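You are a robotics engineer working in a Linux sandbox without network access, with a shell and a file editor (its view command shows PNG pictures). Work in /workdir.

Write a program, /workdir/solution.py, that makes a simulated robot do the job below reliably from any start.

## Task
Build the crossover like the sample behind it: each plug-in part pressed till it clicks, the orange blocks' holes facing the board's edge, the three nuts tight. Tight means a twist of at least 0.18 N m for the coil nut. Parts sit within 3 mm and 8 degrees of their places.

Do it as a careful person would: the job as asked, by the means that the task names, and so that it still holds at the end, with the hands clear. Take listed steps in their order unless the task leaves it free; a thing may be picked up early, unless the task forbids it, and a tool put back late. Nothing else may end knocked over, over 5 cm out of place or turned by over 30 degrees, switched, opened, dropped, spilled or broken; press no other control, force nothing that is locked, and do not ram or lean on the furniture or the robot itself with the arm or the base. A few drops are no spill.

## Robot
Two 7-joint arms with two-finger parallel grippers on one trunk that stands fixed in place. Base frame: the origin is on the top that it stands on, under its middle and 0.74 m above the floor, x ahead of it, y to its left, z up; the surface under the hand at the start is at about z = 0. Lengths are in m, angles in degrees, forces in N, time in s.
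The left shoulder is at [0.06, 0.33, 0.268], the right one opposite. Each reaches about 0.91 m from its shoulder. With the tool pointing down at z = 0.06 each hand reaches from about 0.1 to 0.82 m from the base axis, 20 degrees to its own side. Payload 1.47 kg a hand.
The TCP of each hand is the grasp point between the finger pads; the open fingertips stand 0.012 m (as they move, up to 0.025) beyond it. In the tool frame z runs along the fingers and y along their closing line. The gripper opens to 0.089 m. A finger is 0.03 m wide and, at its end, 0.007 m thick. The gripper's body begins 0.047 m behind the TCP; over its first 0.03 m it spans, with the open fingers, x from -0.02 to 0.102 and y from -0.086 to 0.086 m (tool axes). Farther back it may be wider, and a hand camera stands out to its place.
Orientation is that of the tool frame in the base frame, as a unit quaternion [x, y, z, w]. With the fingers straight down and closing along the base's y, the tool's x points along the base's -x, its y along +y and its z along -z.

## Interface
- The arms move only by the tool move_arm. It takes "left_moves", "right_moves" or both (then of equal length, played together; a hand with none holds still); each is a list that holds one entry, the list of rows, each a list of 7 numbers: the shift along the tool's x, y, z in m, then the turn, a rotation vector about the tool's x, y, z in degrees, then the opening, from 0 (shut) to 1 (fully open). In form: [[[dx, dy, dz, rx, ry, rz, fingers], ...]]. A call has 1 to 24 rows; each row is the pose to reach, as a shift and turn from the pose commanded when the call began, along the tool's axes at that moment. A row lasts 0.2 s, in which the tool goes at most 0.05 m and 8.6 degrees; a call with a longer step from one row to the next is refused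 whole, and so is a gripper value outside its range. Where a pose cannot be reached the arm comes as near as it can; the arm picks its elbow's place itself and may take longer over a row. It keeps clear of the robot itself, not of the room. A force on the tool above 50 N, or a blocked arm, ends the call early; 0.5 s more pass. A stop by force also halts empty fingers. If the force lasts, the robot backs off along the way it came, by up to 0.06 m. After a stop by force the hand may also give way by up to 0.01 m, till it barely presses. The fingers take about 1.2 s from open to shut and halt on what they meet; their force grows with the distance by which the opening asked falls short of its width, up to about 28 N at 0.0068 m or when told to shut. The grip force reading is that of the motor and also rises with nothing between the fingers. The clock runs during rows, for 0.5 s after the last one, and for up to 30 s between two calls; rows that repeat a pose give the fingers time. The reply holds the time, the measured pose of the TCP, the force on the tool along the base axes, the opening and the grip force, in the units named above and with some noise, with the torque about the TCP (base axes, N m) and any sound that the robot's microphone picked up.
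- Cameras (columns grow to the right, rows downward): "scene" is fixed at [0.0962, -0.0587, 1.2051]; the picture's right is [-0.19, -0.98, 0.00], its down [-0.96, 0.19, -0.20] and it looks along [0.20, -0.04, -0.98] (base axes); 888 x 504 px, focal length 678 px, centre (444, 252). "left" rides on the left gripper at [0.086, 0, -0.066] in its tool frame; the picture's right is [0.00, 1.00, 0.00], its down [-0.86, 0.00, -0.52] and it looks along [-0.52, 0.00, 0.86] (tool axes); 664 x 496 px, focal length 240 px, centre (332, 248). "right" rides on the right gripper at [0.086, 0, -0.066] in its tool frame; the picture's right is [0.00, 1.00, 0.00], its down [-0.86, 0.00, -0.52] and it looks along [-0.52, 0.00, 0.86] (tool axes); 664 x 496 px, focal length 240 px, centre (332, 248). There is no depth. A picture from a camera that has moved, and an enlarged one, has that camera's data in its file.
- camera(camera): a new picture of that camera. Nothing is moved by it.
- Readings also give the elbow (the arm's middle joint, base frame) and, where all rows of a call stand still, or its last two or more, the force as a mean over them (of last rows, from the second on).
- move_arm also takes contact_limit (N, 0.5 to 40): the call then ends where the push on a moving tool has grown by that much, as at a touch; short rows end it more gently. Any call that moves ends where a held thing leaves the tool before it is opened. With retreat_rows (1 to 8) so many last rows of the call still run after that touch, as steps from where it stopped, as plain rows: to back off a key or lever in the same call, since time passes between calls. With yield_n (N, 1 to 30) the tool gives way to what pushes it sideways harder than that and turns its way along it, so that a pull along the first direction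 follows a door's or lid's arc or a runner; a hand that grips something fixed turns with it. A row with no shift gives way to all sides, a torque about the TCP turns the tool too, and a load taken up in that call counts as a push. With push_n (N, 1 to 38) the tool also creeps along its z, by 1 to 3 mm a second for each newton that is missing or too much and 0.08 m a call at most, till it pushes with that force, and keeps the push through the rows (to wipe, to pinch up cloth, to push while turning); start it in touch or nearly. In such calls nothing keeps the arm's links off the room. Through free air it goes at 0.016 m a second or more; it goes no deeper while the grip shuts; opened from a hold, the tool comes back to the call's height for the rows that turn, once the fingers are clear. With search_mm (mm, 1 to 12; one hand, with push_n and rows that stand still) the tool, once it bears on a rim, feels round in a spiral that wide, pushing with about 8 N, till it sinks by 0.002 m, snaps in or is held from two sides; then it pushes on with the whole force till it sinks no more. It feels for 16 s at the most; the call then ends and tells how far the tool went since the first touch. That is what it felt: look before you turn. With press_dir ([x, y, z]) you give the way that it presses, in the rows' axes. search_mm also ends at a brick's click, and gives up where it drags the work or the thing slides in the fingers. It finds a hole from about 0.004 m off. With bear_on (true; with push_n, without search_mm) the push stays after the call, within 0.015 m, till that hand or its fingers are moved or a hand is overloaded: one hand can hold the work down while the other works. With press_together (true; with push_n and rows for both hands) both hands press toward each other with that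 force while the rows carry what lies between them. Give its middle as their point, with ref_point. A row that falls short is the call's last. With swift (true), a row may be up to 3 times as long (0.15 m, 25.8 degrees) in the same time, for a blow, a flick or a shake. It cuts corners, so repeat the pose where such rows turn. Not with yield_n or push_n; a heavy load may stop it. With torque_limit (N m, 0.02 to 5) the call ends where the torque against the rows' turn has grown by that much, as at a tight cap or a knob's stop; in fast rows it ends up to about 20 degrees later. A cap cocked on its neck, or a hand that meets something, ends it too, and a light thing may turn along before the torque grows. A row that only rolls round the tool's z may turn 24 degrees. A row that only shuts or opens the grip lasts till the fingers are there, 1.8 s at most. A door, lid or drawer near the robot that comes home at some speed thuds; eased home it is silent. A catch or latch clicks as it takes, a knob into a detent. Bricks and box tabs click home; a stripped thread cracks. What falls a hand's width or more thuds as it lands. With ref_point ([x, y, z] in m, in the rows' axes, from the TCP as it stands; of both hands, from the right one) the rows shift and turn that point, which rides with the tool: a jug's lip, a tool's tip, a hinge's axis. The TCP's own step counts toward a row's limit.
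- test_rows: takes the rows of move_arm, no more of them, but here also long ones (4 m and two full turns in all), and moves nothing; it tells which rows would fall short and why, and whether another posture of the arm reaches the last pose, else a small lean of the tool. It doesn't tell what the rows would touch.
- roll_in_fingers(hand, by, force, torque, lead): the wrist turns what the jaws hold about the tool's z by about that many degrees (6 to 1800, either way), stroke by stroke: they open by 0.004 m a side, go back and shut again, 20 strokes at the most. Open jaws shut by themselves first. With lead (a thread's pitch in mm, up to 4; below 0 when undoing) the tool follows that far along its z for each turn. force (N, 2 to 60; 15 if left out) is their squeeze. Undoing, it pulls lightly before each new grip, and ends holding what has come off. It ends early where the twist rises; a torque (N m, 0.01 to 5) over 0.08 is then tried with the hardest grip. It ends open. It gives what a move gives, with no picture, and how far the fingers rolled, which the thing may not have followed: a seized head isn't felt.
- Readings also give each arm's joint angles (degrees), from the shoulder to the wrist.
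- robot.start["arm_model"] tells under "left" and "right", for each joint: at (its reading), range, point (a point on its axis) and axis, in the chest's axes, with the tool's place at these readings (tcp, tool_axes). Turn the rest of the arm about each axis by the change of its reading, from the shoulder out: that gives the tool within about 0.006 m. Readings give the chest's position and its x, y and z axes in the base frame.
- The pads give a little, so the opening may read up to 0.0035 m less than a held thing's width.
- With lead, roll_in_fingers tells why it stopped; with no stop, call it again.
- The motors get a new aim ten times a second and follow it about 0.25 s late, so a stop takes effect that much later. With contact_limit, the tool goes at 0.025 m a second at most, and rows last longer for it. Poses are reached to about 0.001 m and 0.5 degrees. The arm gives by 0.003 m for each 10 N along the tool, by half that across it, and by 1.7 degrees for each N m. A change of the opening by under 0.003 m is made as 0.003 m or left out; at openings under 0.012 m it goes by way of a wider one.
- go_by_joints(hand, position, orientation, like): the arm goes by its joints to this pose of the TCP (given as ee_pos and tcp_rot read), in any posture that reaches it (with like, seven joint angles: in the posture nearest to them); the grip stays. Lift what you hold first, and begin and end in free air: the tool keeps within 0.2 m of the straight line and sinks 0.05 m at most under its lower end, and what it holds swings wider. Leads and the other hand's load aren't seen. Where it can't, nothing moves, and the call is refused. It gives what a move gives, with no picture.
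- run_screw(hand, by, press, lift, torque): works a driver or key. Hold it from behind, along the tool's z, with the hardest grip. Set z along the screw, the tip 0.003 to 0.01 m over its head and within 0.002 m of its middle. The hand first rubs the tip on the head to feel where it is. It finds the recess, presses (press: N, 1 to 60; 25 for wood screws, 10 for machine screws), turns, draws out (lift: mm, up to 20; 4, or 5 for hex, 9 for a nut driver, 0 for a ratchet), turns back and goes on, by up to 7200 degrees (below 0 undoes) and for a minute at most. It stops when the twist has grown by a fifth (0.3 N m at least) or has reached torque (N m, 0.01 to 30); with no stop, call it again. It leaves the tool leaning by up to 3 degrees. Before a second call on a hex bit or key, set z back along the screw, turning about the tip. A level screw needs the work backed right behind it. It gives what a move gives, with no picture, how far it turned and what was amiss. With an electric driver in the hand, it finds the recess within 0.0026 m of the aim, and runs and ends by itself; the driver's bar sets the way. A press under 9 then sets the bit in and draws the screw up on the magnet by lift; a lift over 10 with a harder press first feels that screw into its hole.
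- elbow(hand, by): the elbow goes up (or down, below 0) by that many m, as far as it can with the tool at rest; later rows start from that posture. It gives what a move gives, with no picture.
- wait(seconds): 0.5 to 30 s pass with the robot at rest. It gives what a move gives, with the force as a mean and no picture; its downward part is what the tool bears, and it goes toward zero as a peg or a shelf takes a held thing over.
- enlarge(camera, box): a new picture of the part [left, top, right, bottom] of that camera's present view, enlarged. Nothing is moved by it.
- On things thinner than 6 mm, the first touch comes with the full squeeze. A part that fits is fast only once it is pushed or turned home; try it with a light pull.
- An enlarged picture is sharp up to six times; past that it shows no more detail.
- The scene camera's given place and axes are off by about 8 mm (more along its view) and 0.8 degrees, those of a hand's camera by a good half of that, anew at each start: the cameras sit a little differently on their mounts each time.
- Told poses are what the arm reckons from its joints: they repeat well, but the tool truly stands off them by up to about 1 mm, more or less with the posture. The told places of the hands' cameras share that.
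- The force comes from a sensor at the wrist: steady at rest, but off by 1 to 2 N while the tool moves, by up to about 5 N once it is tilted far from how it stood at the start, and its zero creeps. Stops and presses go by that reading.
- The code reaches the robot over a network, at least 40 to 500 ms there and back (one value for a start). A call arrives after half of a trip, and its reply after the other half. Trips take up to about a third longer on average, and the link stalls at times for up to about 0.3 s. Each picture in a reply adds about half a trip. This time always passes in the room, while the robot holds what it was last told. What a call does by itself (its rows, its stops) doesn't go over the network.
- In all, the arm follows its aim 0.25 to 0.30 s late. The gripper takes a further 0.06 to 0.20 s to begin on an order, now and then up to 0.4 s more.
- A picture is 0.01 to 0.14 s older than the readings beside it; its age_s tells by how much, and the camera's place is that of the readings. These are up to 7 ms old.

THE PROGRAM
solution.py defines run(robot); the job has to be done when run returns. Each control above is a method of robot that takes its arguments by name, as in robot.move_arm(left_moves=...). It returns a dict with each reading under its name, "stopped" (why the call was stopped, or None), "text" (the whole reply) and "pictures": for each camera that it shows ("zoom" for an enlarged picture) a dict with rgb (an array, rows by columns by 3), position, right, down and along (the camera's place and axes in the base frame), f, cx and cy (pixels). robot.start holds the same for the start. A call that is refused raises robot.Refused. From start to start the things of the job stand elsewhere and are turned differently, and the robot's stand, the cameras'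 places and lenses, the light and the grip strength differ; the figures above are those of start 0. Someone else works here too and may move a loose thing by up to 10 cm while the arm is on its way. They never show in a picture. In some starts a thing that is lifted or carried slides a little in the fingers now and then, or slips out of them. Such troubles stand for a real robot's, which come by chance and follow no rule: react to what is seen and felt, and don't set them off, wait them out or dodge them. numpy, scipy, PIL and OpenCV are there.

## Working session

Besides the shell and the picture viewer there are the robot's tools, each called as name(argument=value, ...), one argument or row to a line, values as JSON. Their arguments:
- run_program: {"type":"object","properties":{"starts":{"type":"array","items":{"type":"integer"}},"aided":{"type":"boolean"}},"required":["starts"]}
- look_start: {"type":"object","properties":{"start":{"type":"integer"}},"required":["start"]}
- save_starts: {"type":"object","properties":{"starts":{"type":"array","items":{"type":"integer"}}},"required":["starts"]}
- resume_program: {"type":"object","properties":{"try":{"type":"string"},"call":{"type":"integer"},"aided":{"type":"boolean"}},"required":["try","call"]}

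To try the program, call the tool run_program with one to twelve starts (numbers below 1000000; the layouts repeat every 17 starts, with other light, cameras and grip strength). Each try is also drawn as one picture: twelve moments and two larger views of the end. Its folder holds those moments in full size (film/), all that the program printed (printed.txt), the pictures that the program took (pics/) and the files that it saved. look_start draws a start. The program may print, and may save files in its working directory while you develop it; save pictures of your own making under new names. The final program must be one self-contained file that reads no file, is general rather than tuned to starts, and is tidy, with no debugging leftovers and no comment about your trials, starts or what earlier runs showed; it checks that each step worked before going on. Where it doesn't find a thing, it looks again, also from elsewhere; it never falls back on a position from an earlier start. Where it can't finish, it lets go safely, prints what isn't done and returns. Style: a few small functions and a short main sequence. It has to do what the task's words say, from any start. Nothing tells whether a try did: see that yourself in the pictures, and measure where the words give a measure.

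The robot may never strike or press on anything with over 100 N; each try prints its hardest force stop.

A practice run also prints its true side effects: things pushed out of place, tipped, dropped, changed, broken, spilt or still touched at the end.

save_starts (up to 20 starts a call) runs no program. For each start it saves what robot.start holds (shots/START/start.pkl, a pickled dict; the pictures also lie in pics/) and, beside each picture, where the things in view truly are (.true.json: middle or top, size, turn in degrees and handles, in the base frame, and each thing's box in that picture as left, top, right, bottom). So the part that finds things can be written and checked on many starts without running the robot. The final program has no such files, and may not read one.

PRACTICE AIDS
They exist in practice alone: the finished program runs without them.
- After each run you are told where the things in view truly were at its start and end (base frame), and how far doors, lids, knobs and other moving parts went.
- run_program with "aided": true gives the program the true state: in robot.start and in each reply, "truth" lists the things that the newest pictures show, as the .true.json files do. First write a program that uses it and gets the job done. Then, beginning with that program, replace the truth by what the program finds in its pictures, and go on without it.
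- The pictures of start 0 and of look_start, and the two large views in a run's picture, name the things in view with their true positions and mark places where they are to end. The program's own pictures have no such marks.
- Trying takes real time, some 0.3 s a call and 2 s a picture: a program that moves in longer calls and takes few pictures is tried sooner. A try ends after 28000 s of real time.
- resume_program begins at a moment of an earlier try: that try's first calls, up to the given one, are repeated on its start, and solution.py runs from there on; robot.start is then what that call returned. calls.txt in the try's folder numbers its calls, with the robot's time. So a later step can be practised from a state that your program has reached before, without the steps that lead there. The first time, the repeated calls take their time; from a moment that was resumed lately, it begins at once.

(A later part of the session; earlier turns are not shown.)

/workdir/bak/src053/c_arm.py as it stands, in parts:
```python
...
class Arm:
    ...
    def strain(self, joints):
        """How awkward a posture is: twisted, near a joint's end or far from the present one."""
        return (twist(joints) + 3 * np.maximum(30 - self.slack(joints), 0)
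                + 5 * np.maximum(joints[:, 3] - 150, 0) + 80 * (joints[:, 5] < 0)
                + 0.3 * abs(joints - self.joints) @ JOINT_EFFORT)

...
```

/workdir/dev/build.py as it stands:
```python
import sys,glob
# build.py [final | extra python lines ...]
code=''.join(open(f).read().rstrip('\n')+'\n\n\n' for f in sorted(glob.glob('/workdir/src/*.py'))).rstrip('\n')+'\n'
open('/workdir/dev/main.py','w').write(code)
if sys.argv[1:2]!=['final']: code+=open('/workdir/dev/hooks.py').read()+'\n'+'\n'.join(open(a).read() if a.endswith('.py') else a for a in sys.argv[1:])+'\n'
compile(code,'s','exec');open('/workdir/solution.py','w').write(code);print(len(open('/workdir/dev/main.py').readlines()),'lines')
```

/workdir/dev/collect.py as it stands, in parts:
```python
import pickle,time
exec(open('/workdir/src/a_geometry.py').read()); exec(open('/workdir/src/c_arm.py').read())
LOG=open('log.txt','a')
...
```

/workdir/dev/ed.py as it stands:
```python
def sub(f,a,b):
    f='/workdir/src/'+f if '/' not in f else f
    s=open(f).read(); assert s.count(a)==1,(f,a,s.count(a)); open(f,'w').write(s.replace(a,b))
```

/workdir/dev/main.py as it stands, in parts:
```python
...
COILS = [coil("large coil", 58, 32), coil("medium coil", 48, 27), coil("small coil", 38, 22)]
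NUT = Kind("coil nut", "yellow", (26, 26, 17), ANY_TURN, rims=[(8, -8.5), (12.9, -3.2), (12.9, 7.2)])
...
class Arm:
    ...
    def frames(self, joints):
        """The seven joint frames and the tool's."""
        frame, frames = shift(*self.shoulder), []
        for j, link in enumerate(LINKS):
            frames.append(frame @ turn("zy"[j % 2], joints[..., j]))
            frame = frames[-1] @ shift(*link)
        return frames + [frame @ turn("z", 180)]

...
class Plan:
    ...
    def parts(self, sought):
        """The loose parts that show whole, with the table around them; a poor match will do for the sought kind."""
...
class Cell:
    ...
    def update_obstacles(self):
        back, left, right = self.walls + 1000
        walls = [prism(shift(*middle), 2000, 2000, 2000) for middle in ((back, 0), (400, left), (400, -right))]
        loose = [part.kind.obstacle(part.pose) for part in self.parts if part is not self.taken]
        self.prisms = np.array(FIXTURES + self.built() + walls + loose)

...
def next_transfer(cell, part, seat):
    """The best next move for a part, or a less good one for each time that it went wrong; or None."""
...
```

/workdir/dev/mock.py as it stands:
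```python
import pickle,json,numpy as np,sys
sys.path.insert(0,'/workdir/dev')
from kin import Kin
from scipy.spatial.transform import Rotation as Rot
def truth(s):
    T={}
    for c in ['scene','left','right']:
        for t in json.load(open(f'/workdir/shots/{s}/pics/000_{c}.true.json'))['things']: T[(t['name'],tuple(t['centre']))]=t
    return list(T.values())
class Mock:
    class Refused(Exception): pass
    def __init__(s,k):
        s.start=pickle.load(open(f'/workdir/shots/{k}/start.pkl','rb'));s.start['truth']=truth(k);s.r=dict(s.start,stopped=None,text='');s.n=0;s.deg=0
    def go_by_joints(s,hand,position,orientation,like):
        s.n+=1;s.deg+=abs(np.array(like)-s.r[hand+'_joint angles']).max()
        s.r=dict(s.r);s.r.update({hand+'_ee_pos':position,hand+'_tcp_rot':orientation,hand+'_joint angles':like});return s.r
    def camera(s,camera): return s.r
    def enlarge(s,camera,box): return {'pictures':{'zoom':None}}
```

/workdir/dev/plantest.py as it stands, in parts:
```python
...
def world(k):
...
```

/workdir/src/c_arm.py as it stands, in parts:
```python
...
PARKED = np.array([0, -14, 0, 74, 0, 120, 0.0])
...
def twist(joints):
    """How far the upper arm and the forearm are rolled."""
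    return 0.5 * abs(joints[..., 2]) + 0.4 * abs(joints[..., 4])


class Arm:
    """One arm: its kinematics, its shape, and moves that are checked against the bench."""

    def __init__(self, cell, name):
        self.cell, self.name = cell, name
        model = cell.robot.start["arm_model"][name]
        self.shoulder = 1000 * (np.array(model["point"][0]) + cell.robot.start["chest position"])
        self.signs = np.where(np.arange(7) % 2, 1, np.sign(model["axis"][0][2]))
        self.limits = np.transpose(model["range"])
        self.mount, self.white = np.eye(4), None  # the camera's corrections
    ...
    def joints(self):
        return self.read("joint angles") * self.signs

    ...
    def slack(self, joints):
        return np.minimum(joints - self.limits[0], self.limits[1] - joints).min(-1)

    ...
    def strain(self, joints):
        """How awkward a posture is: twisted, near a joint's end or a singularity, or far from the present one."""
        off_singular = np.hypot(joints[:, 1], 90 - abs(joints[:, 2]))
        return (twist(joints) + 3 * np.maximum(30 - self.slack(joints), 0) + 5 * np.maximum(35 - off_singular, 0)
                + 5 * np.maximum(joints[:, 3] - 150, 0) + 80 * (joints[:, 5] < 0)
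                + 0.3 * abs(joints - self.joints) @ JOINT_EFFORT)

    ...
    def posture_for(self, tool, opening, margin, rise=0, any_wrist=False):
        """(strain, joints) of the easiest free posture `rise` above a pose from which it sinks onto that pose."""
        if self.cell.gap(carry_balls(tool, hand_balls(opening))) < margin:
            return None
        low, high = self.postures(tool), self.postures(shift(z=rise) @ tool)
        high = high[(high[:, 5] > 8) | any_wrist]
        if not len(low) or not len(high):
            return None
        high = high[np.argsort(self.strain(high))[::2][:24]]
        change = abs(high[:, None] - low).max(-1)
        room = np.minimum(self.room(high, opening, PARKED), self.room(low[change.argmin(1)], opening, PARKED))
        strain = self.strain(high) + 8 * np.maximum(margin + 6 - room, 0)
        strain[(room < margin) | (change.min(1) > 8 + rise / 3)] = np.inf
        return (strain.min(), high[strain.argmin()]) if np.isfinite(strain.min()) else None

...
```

```bash
cd /workdir; cat > dev/t47.py <<'E'
import sys;sys.path.insert(0,'/workdir/dev')
import plantest as P
from plantest import *
def sig(a,q):
    F=a.frames(np.array(q,float));p=F[7][:3,3]
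    J=np.array([np.r_[np.cross(F[j][:3,2-j%2],p-F[j][:3,3]),300*F[j][:3,2-j%2]] for j in range(7)]).T
    return np.linalg.svd(J)[1][-1],J
def sink(a,q):
    q=q.copy();m=1e9
    for _ in range(26):
        s,J=sig(a,q);m=min(m,s);q+=np.degrees(np.linalg.pinv(J)@[0,0,-2.5,0,0,0])
    return s,q
out=[]
for k in map(int,sys.argv[1:]):
    m,c=world(k)
    for seat in sorted(c.seats,key=lambda s:2 if s.kind is NUT else s.kind in COILS):
        ps=[p for p in c.parts if p.kind is seat.kind]
        if not ps: continue
        p=ps[0];c.taken=p;c.update_obstacles()
        for i in range(8):
            tr=next_transfer(c,p,seat)
            if tr is None: break
            for q in (tr.pick.joints,tr.joints): out.append((*sink(tr.pick.arm,q),q,k,bool(tr.seat) and q is tr.joints))
            p.pose=tr.target;c.active=tr.pick.arm
            if tr.seat: break
        c.parts.remove(p);c.taken=None;seat.filled=True;c.update_obstacles()
print(len(out))
for o in sorted(out,key=lambda o:o[0])[:8]: print(round(o[0]),*o[1:])
E
(timeout 560 python dev/t47.py 0 2 4 6 8 9 10 12 14 > /tmp/p0.txt 2>&1 &) ; timeout 560 python dev/t47.py 1 3 5 7 11 13 15 16 > /tmp/p1.txt 2>&1; sleep 20; cat /tmp/p0.txt /tmp/p1.txt | cut -c1-220
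```

```text
484
19 [  6.  -4. -85. 156. -10.  24. -48.] [-18. -23. -61. 152. -30.  44. -33.] 9 False
24 [ 12.  -1. -74. 153.  -3.  27. -59.] [ -4. -20. -58. 150. -25.  44. -42.] 9 True
25 [ 74.  -0. -69. 157.  -2.  22.  12.] [ 58. -21. -55. 154. -26.  41.  30.] 4 False
34 [69. 71.  8. 42. 19. 66. 87.] [69. 66.  8. 40. 18. 72. 90.] 10 False
35 [  26.  -17.  -94.  158.   -6.   59. -157.] [   0.  -30.  -67.  157.  -11.   75. -147.] 8 False
37 [  36.   -7.  -71.  157.   -0.   44. -161.] [  22.  -25.  -57.  154.  -15.   60. -147.] 12 False
38 [72. 67.  1. 46. -1. 68.  9.] [72. 63.  1. 41. -1. 75.  9.] 8 False
41 [-71.  65.  -0.  47.   0.  67.  51.] [-71.  62.  -0.  43.   0.  75.  51.] 10 False
418
25 [ 12.  -1. -74. 153.  -3.  27. -59.] [ -4. -20. -58. 150. -25.  44. -42.] 1 True
34 [-31.   1.  58. 158.  -0.  22.  41.] [-20. -18.  50. 155.  22.  39.  24.] 3 False
38 [-63.  78. -38.  43.  25. 126. 164.] [-62.  72. -40.  44.  23. 131. 162.] 1 False
41 [-68.  66.  -1.  47.   1.  67. -30.] [-68.  62.  -1.  43.   1.  74. -30.] 15 False
43 [  5.   0. -57. 153.  -0.  27. -50.] [ -2. -17. -50. 150. -19.  42. -36.] 7 True
44 [-64.  65.  -3.  49.   3.  66. -21.] [-64.  61.  -4.  46.   3.  73. -21.] 16 False
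44 [52. 65.  2. 49. 17. 89. 37.] [52. 61.  2. 46. 17. 96. 39.] 16 False
53 [67. 62. -3. 55.  3. 63. 12.] [66. 57. -3. 52.  3. 71. 12.] 15 False
```

```bash
cd /workdir/dev; python - <<'E'
from ed import sub
sub('c_arm.py','''        """How awkward a posture is: twisted, near a joint's end or a singularity, or far from the present one."""
        off_singular = np.hypot(joints[:, 1], 90 - abs(joints[:, 2]))
        return (twist(joints) + 3 * np.maximum(30 - self.slack(joints), 0) + 5 * np.maximum(35 - off_singular, 0)
''','''        """How awkward a posture is: twisted, near a joint's end or far from the present one."""
        return (twist(joints) + 3 * np.maximum(30 - self.slack(joints), 0)
''')
sub('c_arm.py','''        room = np.minimum(self.room(high, opening, PARKED), self.room(low[change.argmin(1)], opening, PARKED))
        strain = self.strain(high) + 8 * np.maximum(margin + 6 - room, 0)
''','''        low = low[change.argmin(1)]
        room = np.minimum(self.room(high, opening, PARKED), self.room(low, opening, PARKED))
        strain = self.strain(high) + 8 * np.maximum(margin + 6 - room, 0) + 6 * np.maximum(45 - off_singular(low), 0)
''')
sub('c_arm.py','''class Arm:
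''','''def off_singular(joints):
    """How far the shoulder is from the posture in which small moves of the tool throw the arm about."""
    return np.hypot(joints[..., 1], 90 - abs(joints[..., 2]))


class Arm:
''')
E
cd ..; python dev/build.py final; (timeout 560 python dev/t47.py 0 2 4 6 8 9 10 12 14 > /tmp/p0.txt 2>&1 &) ; timeout 560 python dev/t47.py 1 3 5 7 11 13 15 16 > /tmp/p1.txt 2>&1; sleep 25; cat /tmp/p0.txt /tmp/p1.txt | cut -c1-220
```

```text
1667 lines
486
33 [-68.  73.  -2.  40.  -1.  47.   9.] [-68.  67.  -2.  40.  -1.  53.   9.] 0 False
34 [69. 71.  8. 42. 19. 66. 87.] [69. 66.  8. 40. 18. 72. 90.] 10 False
38 [72. 67.  1. 46. -1. 68.  9.] [72. 63.  1. 41. -1. 75.  9.] 8 False
41 [-71.  65.  -0.  47.   0.  67.  51.] [-71.  62.  -0.  43.   0.  75.  51.] 10 False
44 [ -68.   79.    3.   43.   85.   20. -100.] [-67.  69.   1.  51.  83.  21. -96.] 2 False
47 [-66.  71.   6.  47.  17.  37. 136.] [-66.  65.   5.  49.  16.  42. 138.] 0 False
51 [ -63.   63.   -6.   67.  136.   14. -136.] [ -65.   55.   -2.   71.  126.   10. -129.] 9 False
52 [ -67.   70.    5.   52.   38.  101. -138.] [ -68.   63.    5.   55.   39.  104. -135.] 9 False
420
37 [-46.  67.  -2.  45.   0.  99.  -3.] [-46.  64.  -2.  39.  -0. 107.  -3.] 15 False
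38 [-63.  78. -38.  43.  25. 126. 164.] [-62.  72. -40.  44.  23. 131. 162.] 1 False
41 [-68.  66.  -1.  47.   1.  67. -30.] [-68.  62.  -1.  43.   1.  74. -30.] 15 False
44 [-64.  65.  -3.  49.   3.  66. -21.] [-64.  61.  -4.  46.   3.  73. -21.] 16 False
44 [52. 65.  2. 49. 17. 89. 37.] [52. 61.  2. 46. 17. 96. 39.] 16 False
53 [67. 62. -3. 55.  3. 63. 12.] [66. 57. -3. 52.  3. 71. 12.] 15 False
54 [-73.  62.   1.  55.  27.  79.  54.] [-73.  57.   0.  53.  26.  85.  57.] 16 False
59 [ -63.   67.   -4.   54.  -24.   36. -126.] [ -63.   60.   -2.   56.  -23.   42. -129.] 1 False
```

```bash
cd /workdir; cat src/d_vision.py
```

```text
# ---------------------------------------------------------------- vision

CAMERA_MOUNT = shift(86, 0, -66) @ turn("y", -31.2) @ turn("z", 90)
HUES = {"red": (-2, 10), "orange": (20, 12), "yellow": (47, 14), "green": (150, 35), "blue": (226, 16),
        "purple": (268, 24), "white": (45, 0), "coil": (45, 0)}
PLAN_CORNER, PLAN_STEP, PLAN_SHAPE = np.array([-200, -1000]), 1.5, (1340, 740)
COMPASS_TURNS = turn("z", np.arange(0, 360, 15))
COMPASS = COMPASS_TURNS[:, :2, 0]
RESTS = [np.eye(4), turn("x", 90), turn("y", 90)]
ON_TABLE, ANY_WAY = np.eye(6)[[0, 1, 5]], np.eye(6)


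def disc(diameter):
    return cv2.getStructuringElement(cv2.MORPH_ELLIPSE, (int(diameter) | 1,) * 2)


def opened(mask, diameter):
    return cv2.morphologyEx(mask.astype(np.uint8), cv2.MORPH_OPEN, disc(diameter))


def large_patches(mask, side):
    _, labels, stats, _ = cv2.connectedComponentsWithStats(mask)
    return (stats[:, cv2.CC_STAT_AREA] > side ** 2)[labels] & (labels > 0)


def sample_at(image, pixels):
    pixels = np.float32(pixels)
    return cv2.remap(np.float32(image), pixels[..., 0], pixels[..., 1], cv2.INTER_LINEAR, borderValue=(np.nan,) * 3)


def chroma(rgb):
    """Hue and saturation as one complex number."""
    return (rgb @ np.exp(2j * np.pi / 3 * np.arange(3)).astype(np.complex64)) / (rgb.max(-1) + 0.08)


class View:
    """A picture from a hand's camera, with the table's grey as its white."""

    def __init__(self, arm, picture):
        self.arm, self.raw, self.focal = arm, picture["rgb"], picture["f"]
        self.centre = np.array([picture["cx"], picture["cy"]]) - 0.5
        axes = np.transpose([picture["right"], picture["down"], picture["along"]])
        self.told = pose_of(1000 * np.array(picture["position"]), Rotation.from_matrix(axes))
        self.balls = np.vstack([part for each in arm.cell.arms for part in each.balls(each.joints, each.opening)]
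                               + [FIXED_BALLS])

    @property
    def pose(self):
        return self.told @ self.arm.mount

    @property
    def eye(self):
        return self.pose[:3, 3]

    @property
    def rgb(self):
        return cv2.GaussianBlur(np.float32(self.raw / self.arm.white), (0, 0), 0.7)

    def pixels(self, points):
        seen = carry(inv(self.pose), points)
        return seen[..., :2] / np.maximum(seen[..., 2:], 1) * self.focal + self.centre

    def dropped(self, points, z=0.0):
        """Where the lines of sight through these points meet a level."""
        return self.eye[:2] + (points - self.eye)[..., :2] * (self.eye[2] - z) / (self.eye[2] - points[..., 2:])

    def unhidden(self):
        """The pixels that the robot itself does not cover."""
        mask = np.ones(self.raw.shape[:2], np.uint8)
        mask[int(self.centre[1] + 0.62 * self.focal):] = 0  # the gripper's body
        for ball in self.balls:
            ray = ball[:3] - self.eye
            if ray @ self.pose[:3, 2] > 1.3 * ball[3] + 20 and (ball[3] < 15 or norm(ray) > 130):
                across = np.linalg.svd(ray[None])[2][1:]
                ring = self.pixels(ball[:3] + (1.1 * ball[3] + 1) * COMPASS @ across)
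                cv2.fillConvexPoly(mask, np.int32(ring), 0)
        return mask

    def likeness(self, colour):
        """From 0 on the table and the board to 1 on things of this colour."""
        if colour == "green":
            green = self.rgb @ np.float32([-1, 1, 0])
            return green / np.maximum(cv2.blur(cv2.dilate(green, disc(25)), (25, 25)), 0.35 * np.percentile(green, 97))
        tint = (chroma(self.rgb) * np.exp(-1j * np.radians(HUES[colour][0]))).real
        if HUES[colour][1]:
            return np.clip(tint / 0.35, 0, 1)
        return np.clip(cv2.GaussianBlur(tint, (0, 0), 1.2) / 0.11, -1, 1.3)


class Plan:
    """A view laid flat on the table's plane."""

    def __init__(self, view):
        self.view = view
        grid = shift(*PLAN_CORNER) @ np.diag([PLAN_STEP, PLAN_STEP, 1, 1])
        lens = np.array([[view.focal, 0, view.centre[0]], [0, view.focal, view.centre[1]], [0, 0, 1]])
        warp = lens @ (inv(view.pose) @ grid)[:3, [0, 1, 3]]
        flags = cv2.INTER_LINEAR | cv2.WARP_INVERSE_MAP
        self.rgb, unhidden = [cv2.warpPerspective(image, warp, PLAN_SHAPE[::-1], flags=flags)
                              for image in (view.rgb, np.float32(view.unhidden()))]
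        y, x = np.ogrid[:PLAN_SHAPE[0], :PLAN_SHAPE[1]]
        spot = self.cells(view.eye[:2])
        near = np.hypot(x - spot[0], y - spot[1]) * PLAN_STEP < 1.9 * view.eye[2]
        self.seen = (unhidden > 0.99) & near & (warp[2, 0] * x + warp[2, 1] * y + warp[2, 2] > 0)
        self.chroma = chroma(self.rgb)
        self.grey = self.seen & (abs(self.chroma) < 0.16)
        warmth = (self.chroma * np.exp(-1j * np.radians(HUES["white"][0]))).real
        usual = cv2.medianBlur(np.uint8(128 + 500 * np.where(self.grey, warmth, 0)), 75) / 500 - 0.256
        self.pale = self.seen & (cv2.blur(warmth, (3, 3)) - usual > 0.045) & (abs(self.chroma) < 0.3)
        self.table = self.grey & ~self.pale & (self.rgb[..., 1] > 0.55)

    @staticmethod
    def cells(points):
        return (points - PLAN_CORNER) / PLAN_STEP

    def hide(self, corners):
        """Leaves out what a thing with these corners covers."""
        outline = cv2.convexHull(np.int32(np.rint(self.cells(self.view.dropped(corners)))))
        self.seen &= cv2.fillConvexPoly(np.zeros(PLAN_SHAPE, np.uint8), outline, 1) == 0
        self.pale &= self.seen

    def mask(self, colour):
        if colour == "white":
            return self.pale
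        if colour == "coil":
            return self.pale | self.mask("orange") | self.mask("yellow")
        hue, spread = HUES[colour]
        off = np.angle(self.chroma * np.exp(-1j * np.radians(hue)), deg=True)
        return self.seen & (abs(off) < spread) & (abs(self.chroma) > (0.15 if colour == "green" else 0.27))

    def blobs(self, colour, smallest, largest, thinnest=4.5):
        """The convex outlines of this colour's patches between two widths."""
        mask = opened(self.mask(colour), thinnest / PLAN_STEP)
        contours, _ = cv2.findContours(mask, cv2.RETR_LIST, cv2.CHAIN_APPROX_SIMPLE)
        hulls = [cv2.convexHull(contour)[:, 0] * PLAN_STEP + PLAN_CORNER for contour in contours
                 if cv2.contourArea(contour, oriented=True) < -0.3 * (smallest / PLAN_STEP) ** 2]
        return [hull for hull in hulls if smallest < np.ptp(hull, axis=0).max() < largest]

    def share(self, mask, points):
        return np.nan_to_num(sample_at(mask[..., None].view(np.uint8), self.cells(points)[None])).mean()

    def parts(self, sought):
        """The loose parts that show whole, with the table around them; a poor match will do for the sought kind."""
        found = []
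        for colour in {kind.colour for kind in KINDS}:
            for hull in self.blobs(colour, 12, 130):
                middle, reach = hull.mean(0), (hull @ COMPASS.T).argmax(0)
                ring = hull[reach] + 6 * COMPASS
                if self.share(self.grey, ring) < 0.45 or self.share(self.seen, ring) < 0.8:
                    continue
                inner = (hull[reach] + middle) / 2
                if colour == "coil" and all(self.share(self.mask(face), inner) < 0.4 for face in ("white", "orange")):
                    continue
                misfit, kind, pose = min(((misfit, kind, pose) for kind in KINDS if kind.colour == colour
                                          for misfit, pose in self.guesses(kind, hull)), key=lambda guess: guess[0])
                distance = norm(self.view.eye - pose[:3, 3])
                if misfit < (1 + distance / 300) * (1.8 if kind is sought else 1):
                    found.append((misfit + 0.6 * (colour == "white"), Part(kind, pose, distance)))
        parts = []
        for _, part in sorted(found, key=lambda entry: entry[0]):
            if all(apart(part.pose, other.pose) > 0.4 * (part.kind.size[1] + other.kind.size[1]) for other in parts):
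                parts.append(part)
        return parts

    def guesses(self, kind, hull):
        """(misfit, pose) of the best match of a kind's outline with a patch, for each way that it may rest."""
        ray = np.r_[hull.mean(0), 0] - self.view.eye
        for rest in RESTS[:2 if kind.rims else 3]:
            pose = kind.resting(0, 0, rest)
            spot = self.view.eye + ray * (1 - pose[2, 3] / self.view.eye[2])
            poses = shift(*spot[:2]) @ turn("z", np.arange(0, 180, 6)) @ pose
            miss = (hull @ COMPASS.T).max(0) - (self.view.dropped(carry(poses, kind.corners)) @ COMPASS.T).max(1)
            offset = miss @ COMPASS * 2 / len(COMPASS)
            miss -= offset @ COMPASS.T + np.clip(miss.mean(1, keepdims=True), -1.5, 0.5)
            misfit = np.sqrt((miss ** 2).mean(1))
            best = misfit.argmin()
            yield misfit[best], shift(*offset[best] * (1 - pose[2, 3] / self.view.eye[2])) @ poses[best]

    def link_slot(self):
        """The slot that the sample's link is in, judged from the row of blocks beside it, and that row's frame."""
        blocks, links = [[self.view.dropped(np.r_[cv2.minAreaRect(np.float32(hull))[0], 0], SAMPLE_ROW_HEIGHT)
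                          for hull in self.blobs(colour, 12, 80)] for colour in ("orange", "purple")]
        for first, last, link in product(blocks, blocks, links):
            length = norm(last - first)
            if 88 < length < 122 and min(norm(block - (first + last) / 2) for block in blocks) < 7:
                row = shift(*first) @ turn("z", bearing(*(last - first)[::-1]))
                along, across, _ = carry(inv(row), [[*link, 0]])[0] * 104 / length
                for slot in LINK_SLOTS:
                    if abs(along - 122 - slot[0]) < 14 and abs(across) < 15:
                        return slot, row @ shift(122)
        return None


def balance_white(view):
    """Takes the commonest colour in a picture of the bench's middle, the table's, as that camera's white."""
    view.arm.white = np.full(3, 128.0)
    left, top = Plan.cells(np.array([60, -400])).astype(int)
    right, bottom = Plan.cells(np.array([540, 400])).astype(int)
    plan, middle = Plan(view), np.s_[top:bottom:3, left:right:3]
    colours = plan.rgb[middle][plan.seen[middle]]
    tints = chroma(colours)
    tint = max(tints[::100], key=lambda tint: (abs(tints - tint) < 0.04).sum())
    view.arm.white *= np.median(colours[abs(tints - tint) < 0.08], 0)


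def part_outline(kind):
    """A function that gives a part's silhouette, as short strokes, from where the eye is in the part's frame."""
    def strokes(eye):
        sight = kind.corners - eye
        across = np.linalg.svd(eye[None])[2][1:]
        across[1] *= np.sign(np.cross(*across) @ -eye)
        flat = np.float32(sight @ across.T / (sight @ -eye)[:, None] * (eye @ eye))
        order = cv2.convexHull(flat, returnPoints=False)[:, 0]
        order = np.r_[order, order[0]]
        run = np.r_[0, np.cumsum(norm(np.diff(flat[order], axis=0), axis=1))]
        stops = np.linspace(0, run[-1] - 0.1, 90)[:, None] + [0, 0.1]
        return np.stack([np.interp(stops, run, axis) for axis in kind.corners[order].T], -1)
    return strokes


def board_outline(eye):
    """The board's edge, sockets and printed rings as strokes that all have green on the same side."""
    def loop(place, half, is_round, green_inside, low, high, raised_inside):
        if is_round:
            outward = COMPASS
            points = outward * half[0]
        else:
            steps = np.linspace(-0.7, 0.7, 6 if half[0] < 50 else 40)
            outward = np.repeat(COMPASS[::6], len(steps), 0)
            points = (outward + np.tile(steps, 4)[:, None] * outward[:, ::-1]) * half
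        points, outward = points @ place[:2, :2].T + place[:2, 3], outward @ place[:2, :2].T
        wall_shows = (((eye[:2] - points) * outward).sum(1) > 0) == raised_inside
        start = np.c_[points, np.where(wall_shows, low, high)]
        along = np.c_[outward[:, ::-1] * [0.1, -0.1], 0 * wall_shows]
        return np.stack([start, start + along * (1 if green_inside else -1)], 1)

    loops = [loop(np.eye(4), np.divide(BOARD_SIZE, 2), False, True, -1.6, 0, True)]
    for kind, x, y, yaw in SOCKETS:
        place, half = shift(x, y) @ turn("z", yaw), kind.size[:2] / 2 + SOCKET_PLAY
        loops += [loop(place, half, kind.rims, True, 0, RIM_HEIGHT, False),
                  loop(place, half + RIM_WALL, kind.rims, False, 0, RIM_HEIGHT, True)]
    for kind, x, y in STUDS:
        loops += [loop(shift(x, y), kind.size / 2 + out, True, out < 2, 0, 0, True) for out in (0.6, 2.8)]
    return np.vstack(loops)


def fit_edges(view, likeness, outline, pose, freedoms, reaches):
    """Moves a pose till its outline lies on the picture's edges; gives it and the share of the outline that does."""
    for reach in reaches:
        strokes = outline((inv(pose) @ view.pose)[:3, 3])
        start, end = view.pixels(carry(pose, strokes)).swapaxes(0, 1)
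        normal = (end - start)[:, ::-1] * [1, -1] / (norm(end - start, axis=1, keepdims=True) + 1e-9)
        scale = view.focal / norm(pose[:3, 3] - view.eye)
        blur = max(1, 0.4 * scale)
        steps = np.arange(-1, 1.001, blur / 3 / (reach * scale + 2 * blur)) * (reach * scale + 2 * blur)
        profile = sample_at(likeness, start[:, None] + normal[:, None] * steps[:, None])
        shown = np.isfinite(profile).all(1)
        fall = np.nan_to_num(profile[:, :-6] - profile[:, 6:])
        peak = fall.argmax(1)
        near_peak = abs(np.arange(fall.shape[1]) - peak[:, None]) < 6
        weight = np.maximum(fall - 0.6 * fall.max(1, keepdims=True), 0) * near_peak
        target = start + normal * (weight @ steps[3:-3] / (weight.sum(1) + 1e-9))[:, None]
        use = shown & (fall.max(1) > 0.2)
        if use.sum() < 20:
            return pose, 0.0

        def moved(amounts):
            centre = shift(*pose[:3, 3])
            return centre @ nudge(amounts @ freedoms) @ inv(centre) @ pose

        def misses(amounts):
            off = view.pixels(carry(moved(amounts), strokes[use, 0])) - target[use]
            return np.r_[(off * normal[use]).sum(1) / scale, 0.02 * amounts]

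        fit = least_squares(misses, np.zeros(len(freedoms)), loss="cauchy", f_scale=max(reach / 4, 0.3), max_nfev=12)
        pose = moved(fit.x)
    return pose, np.exp(-(fit.fun[:use.sum()] / max(0.6, 1 / scale)) ** 2).sum() / shown.sum()


def marks_agree(view, kind, pose):
    """Above zero where the marks that should show on a part so placed do show, below zero where they don't."""
    rgb, likeness, score = view.rgb, view.likeness(kind.colour), 0.0
    spread = np.random.default_rng(0).uniform(-0.5, 0.5, (1, 400, 3))
    for middle, size, share in kind.marks:
        flat = np.equal(size, 0)
        sight = (inv(pose) @ view.pose)[:3, 3] - middle
        if sight @ (flat * np.sign(middle)) > 0.22 * norm(sight):
            mark = view.pixels(carry(pose, middle + spread * size))
            face = view.pixels(carry(pose, np.where(flat, middle, 0.7 * spread * kind.size)))
            ink = sample_at(rgb, mark).max(-1) < 0.72 * np.percentile(sample_at(rgb, face).max(-1), 70)
            if kind.colour != "white":
                ink |= sample_at(likeness, mark) < 0.55
            score += np.clip(2.5 * ink.mean() / share - 1, -1, 1)
    return score


def fit_part(view, kind, pose, reaches=(5, 2.5, 1.2), freedoms=ON_TABLE):
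    return fit_edges(view, view.likeness(kind.colour), part_outline(kind), pose, freedoms, reaches)


def likely_poses(plan, zoom, part):
    """(evidence, pose) for each way that a part may lie, from its outline and its marks."""
    kind, spot, poses = part.kind, plan.view.dropped(part.pose[:3, 3]), []
    patch = min(plan.blobs(kind.colour, 12, 130), key=lambda hull: norm(hull.mean(0) - spot), default=None)
    if patch is None or norm(patch.mean(0) - spot) > 25:
        return []
    for (_, guess), yaw, over in product(plan.guesses(kind, patch), (0, 90, 180, 270), (0, 180)):
        turned = turn("z", yaw) @ shift(*-guess[:3, 3]) @ guess @ turn("y" if abs(guess[2, 0]) > 0.5 else "x", over)
        if not any(kind.same_way(turned, pose) for pose in poses):
            poses.append(kind.resting(*guess[:2, 3], turned))
    fits = [fit_part(zoom, kind, pose) for pose in poses]
    return [(10 * score + marks_agree(zoom, kind, pose), pose) for pose, score in fits if score > 0.55]


def find_board(plan):
    """The board's pose from a picture that shows most of it, or None."""
    view, fits = plan.view, []
    for hull in plan.blobs("green", 150, 420):
        middle, sides, angle = cv2.minAreaRect(np.float32(view.dropped(np.c_[hull, 0 * hull[:, 0]], BOARD_TOP)))
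        if abs(np.sort(sides)[::-1] - BOARD_SIZE).max() < 25:
            for yaw in angle + 90 * (sides[1] > sides[0]) + np.array([0, 180]):
                guess = shift(*middle, BOARD_TOP) @ turn("z", yaw)
                fits.append(fit_edges(view, view.likeness("green"), board_outline, guess, ANY_WAY, (10, 5, 2.5, 1.5)))
    fits.sort(key=lambda fit: -fit[1])
    return fits[0][0] if fits and fits[0][1] > max(0.3, 1.4 * fits[1][1]) else None


def levelled(pose, z):
    return shift(*pose[:2, 3], z) @ turn("z", bearing(pose[1, 0], pose[0, 0]))


def calibrate(arm, sightings):
    """Corrects the camera's mount so that its (view, board pose) sightings agree; gives that pose, or None."""
    points = np.array([(x, y, 0) for x in (-110, 0, 110) for y in (-70, 70)])
    seen = [view.pixels(carry(pose, points)) for view, pose in sightings]
    start = levelled(sightings[-1][1], BOARD_TOP)

    def misses(guess):
        arm.mount, board = nudge(guess[:6]), start @ nudge(guess[6:] @ ON_TABLE)
        off = [view.pixels(carry(board, points)) - pixels for (view, _), pixels in zip(sightings, seen)]
        return np.r_[np.ravel(off), guess[:6] * [0.3, 0.3, 0.3, 3, 3, 3]]

    best = least_squares(misses, np.zeros(9), loss="soft_l1").x
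    if abs(misses(best)[:-6]).max() > 3:
        arm.mount = np.eye(4)
        return None
    return start @ nudge(best[6:] @ ON_TABLE)
```

```bash
cd /workdir; python dev/build.py final; awk 'length>120' solution.py | wc -l; cp solution.py bak/final056.py; cp -r src bak/src056
```

```text
1667 lines
0
```

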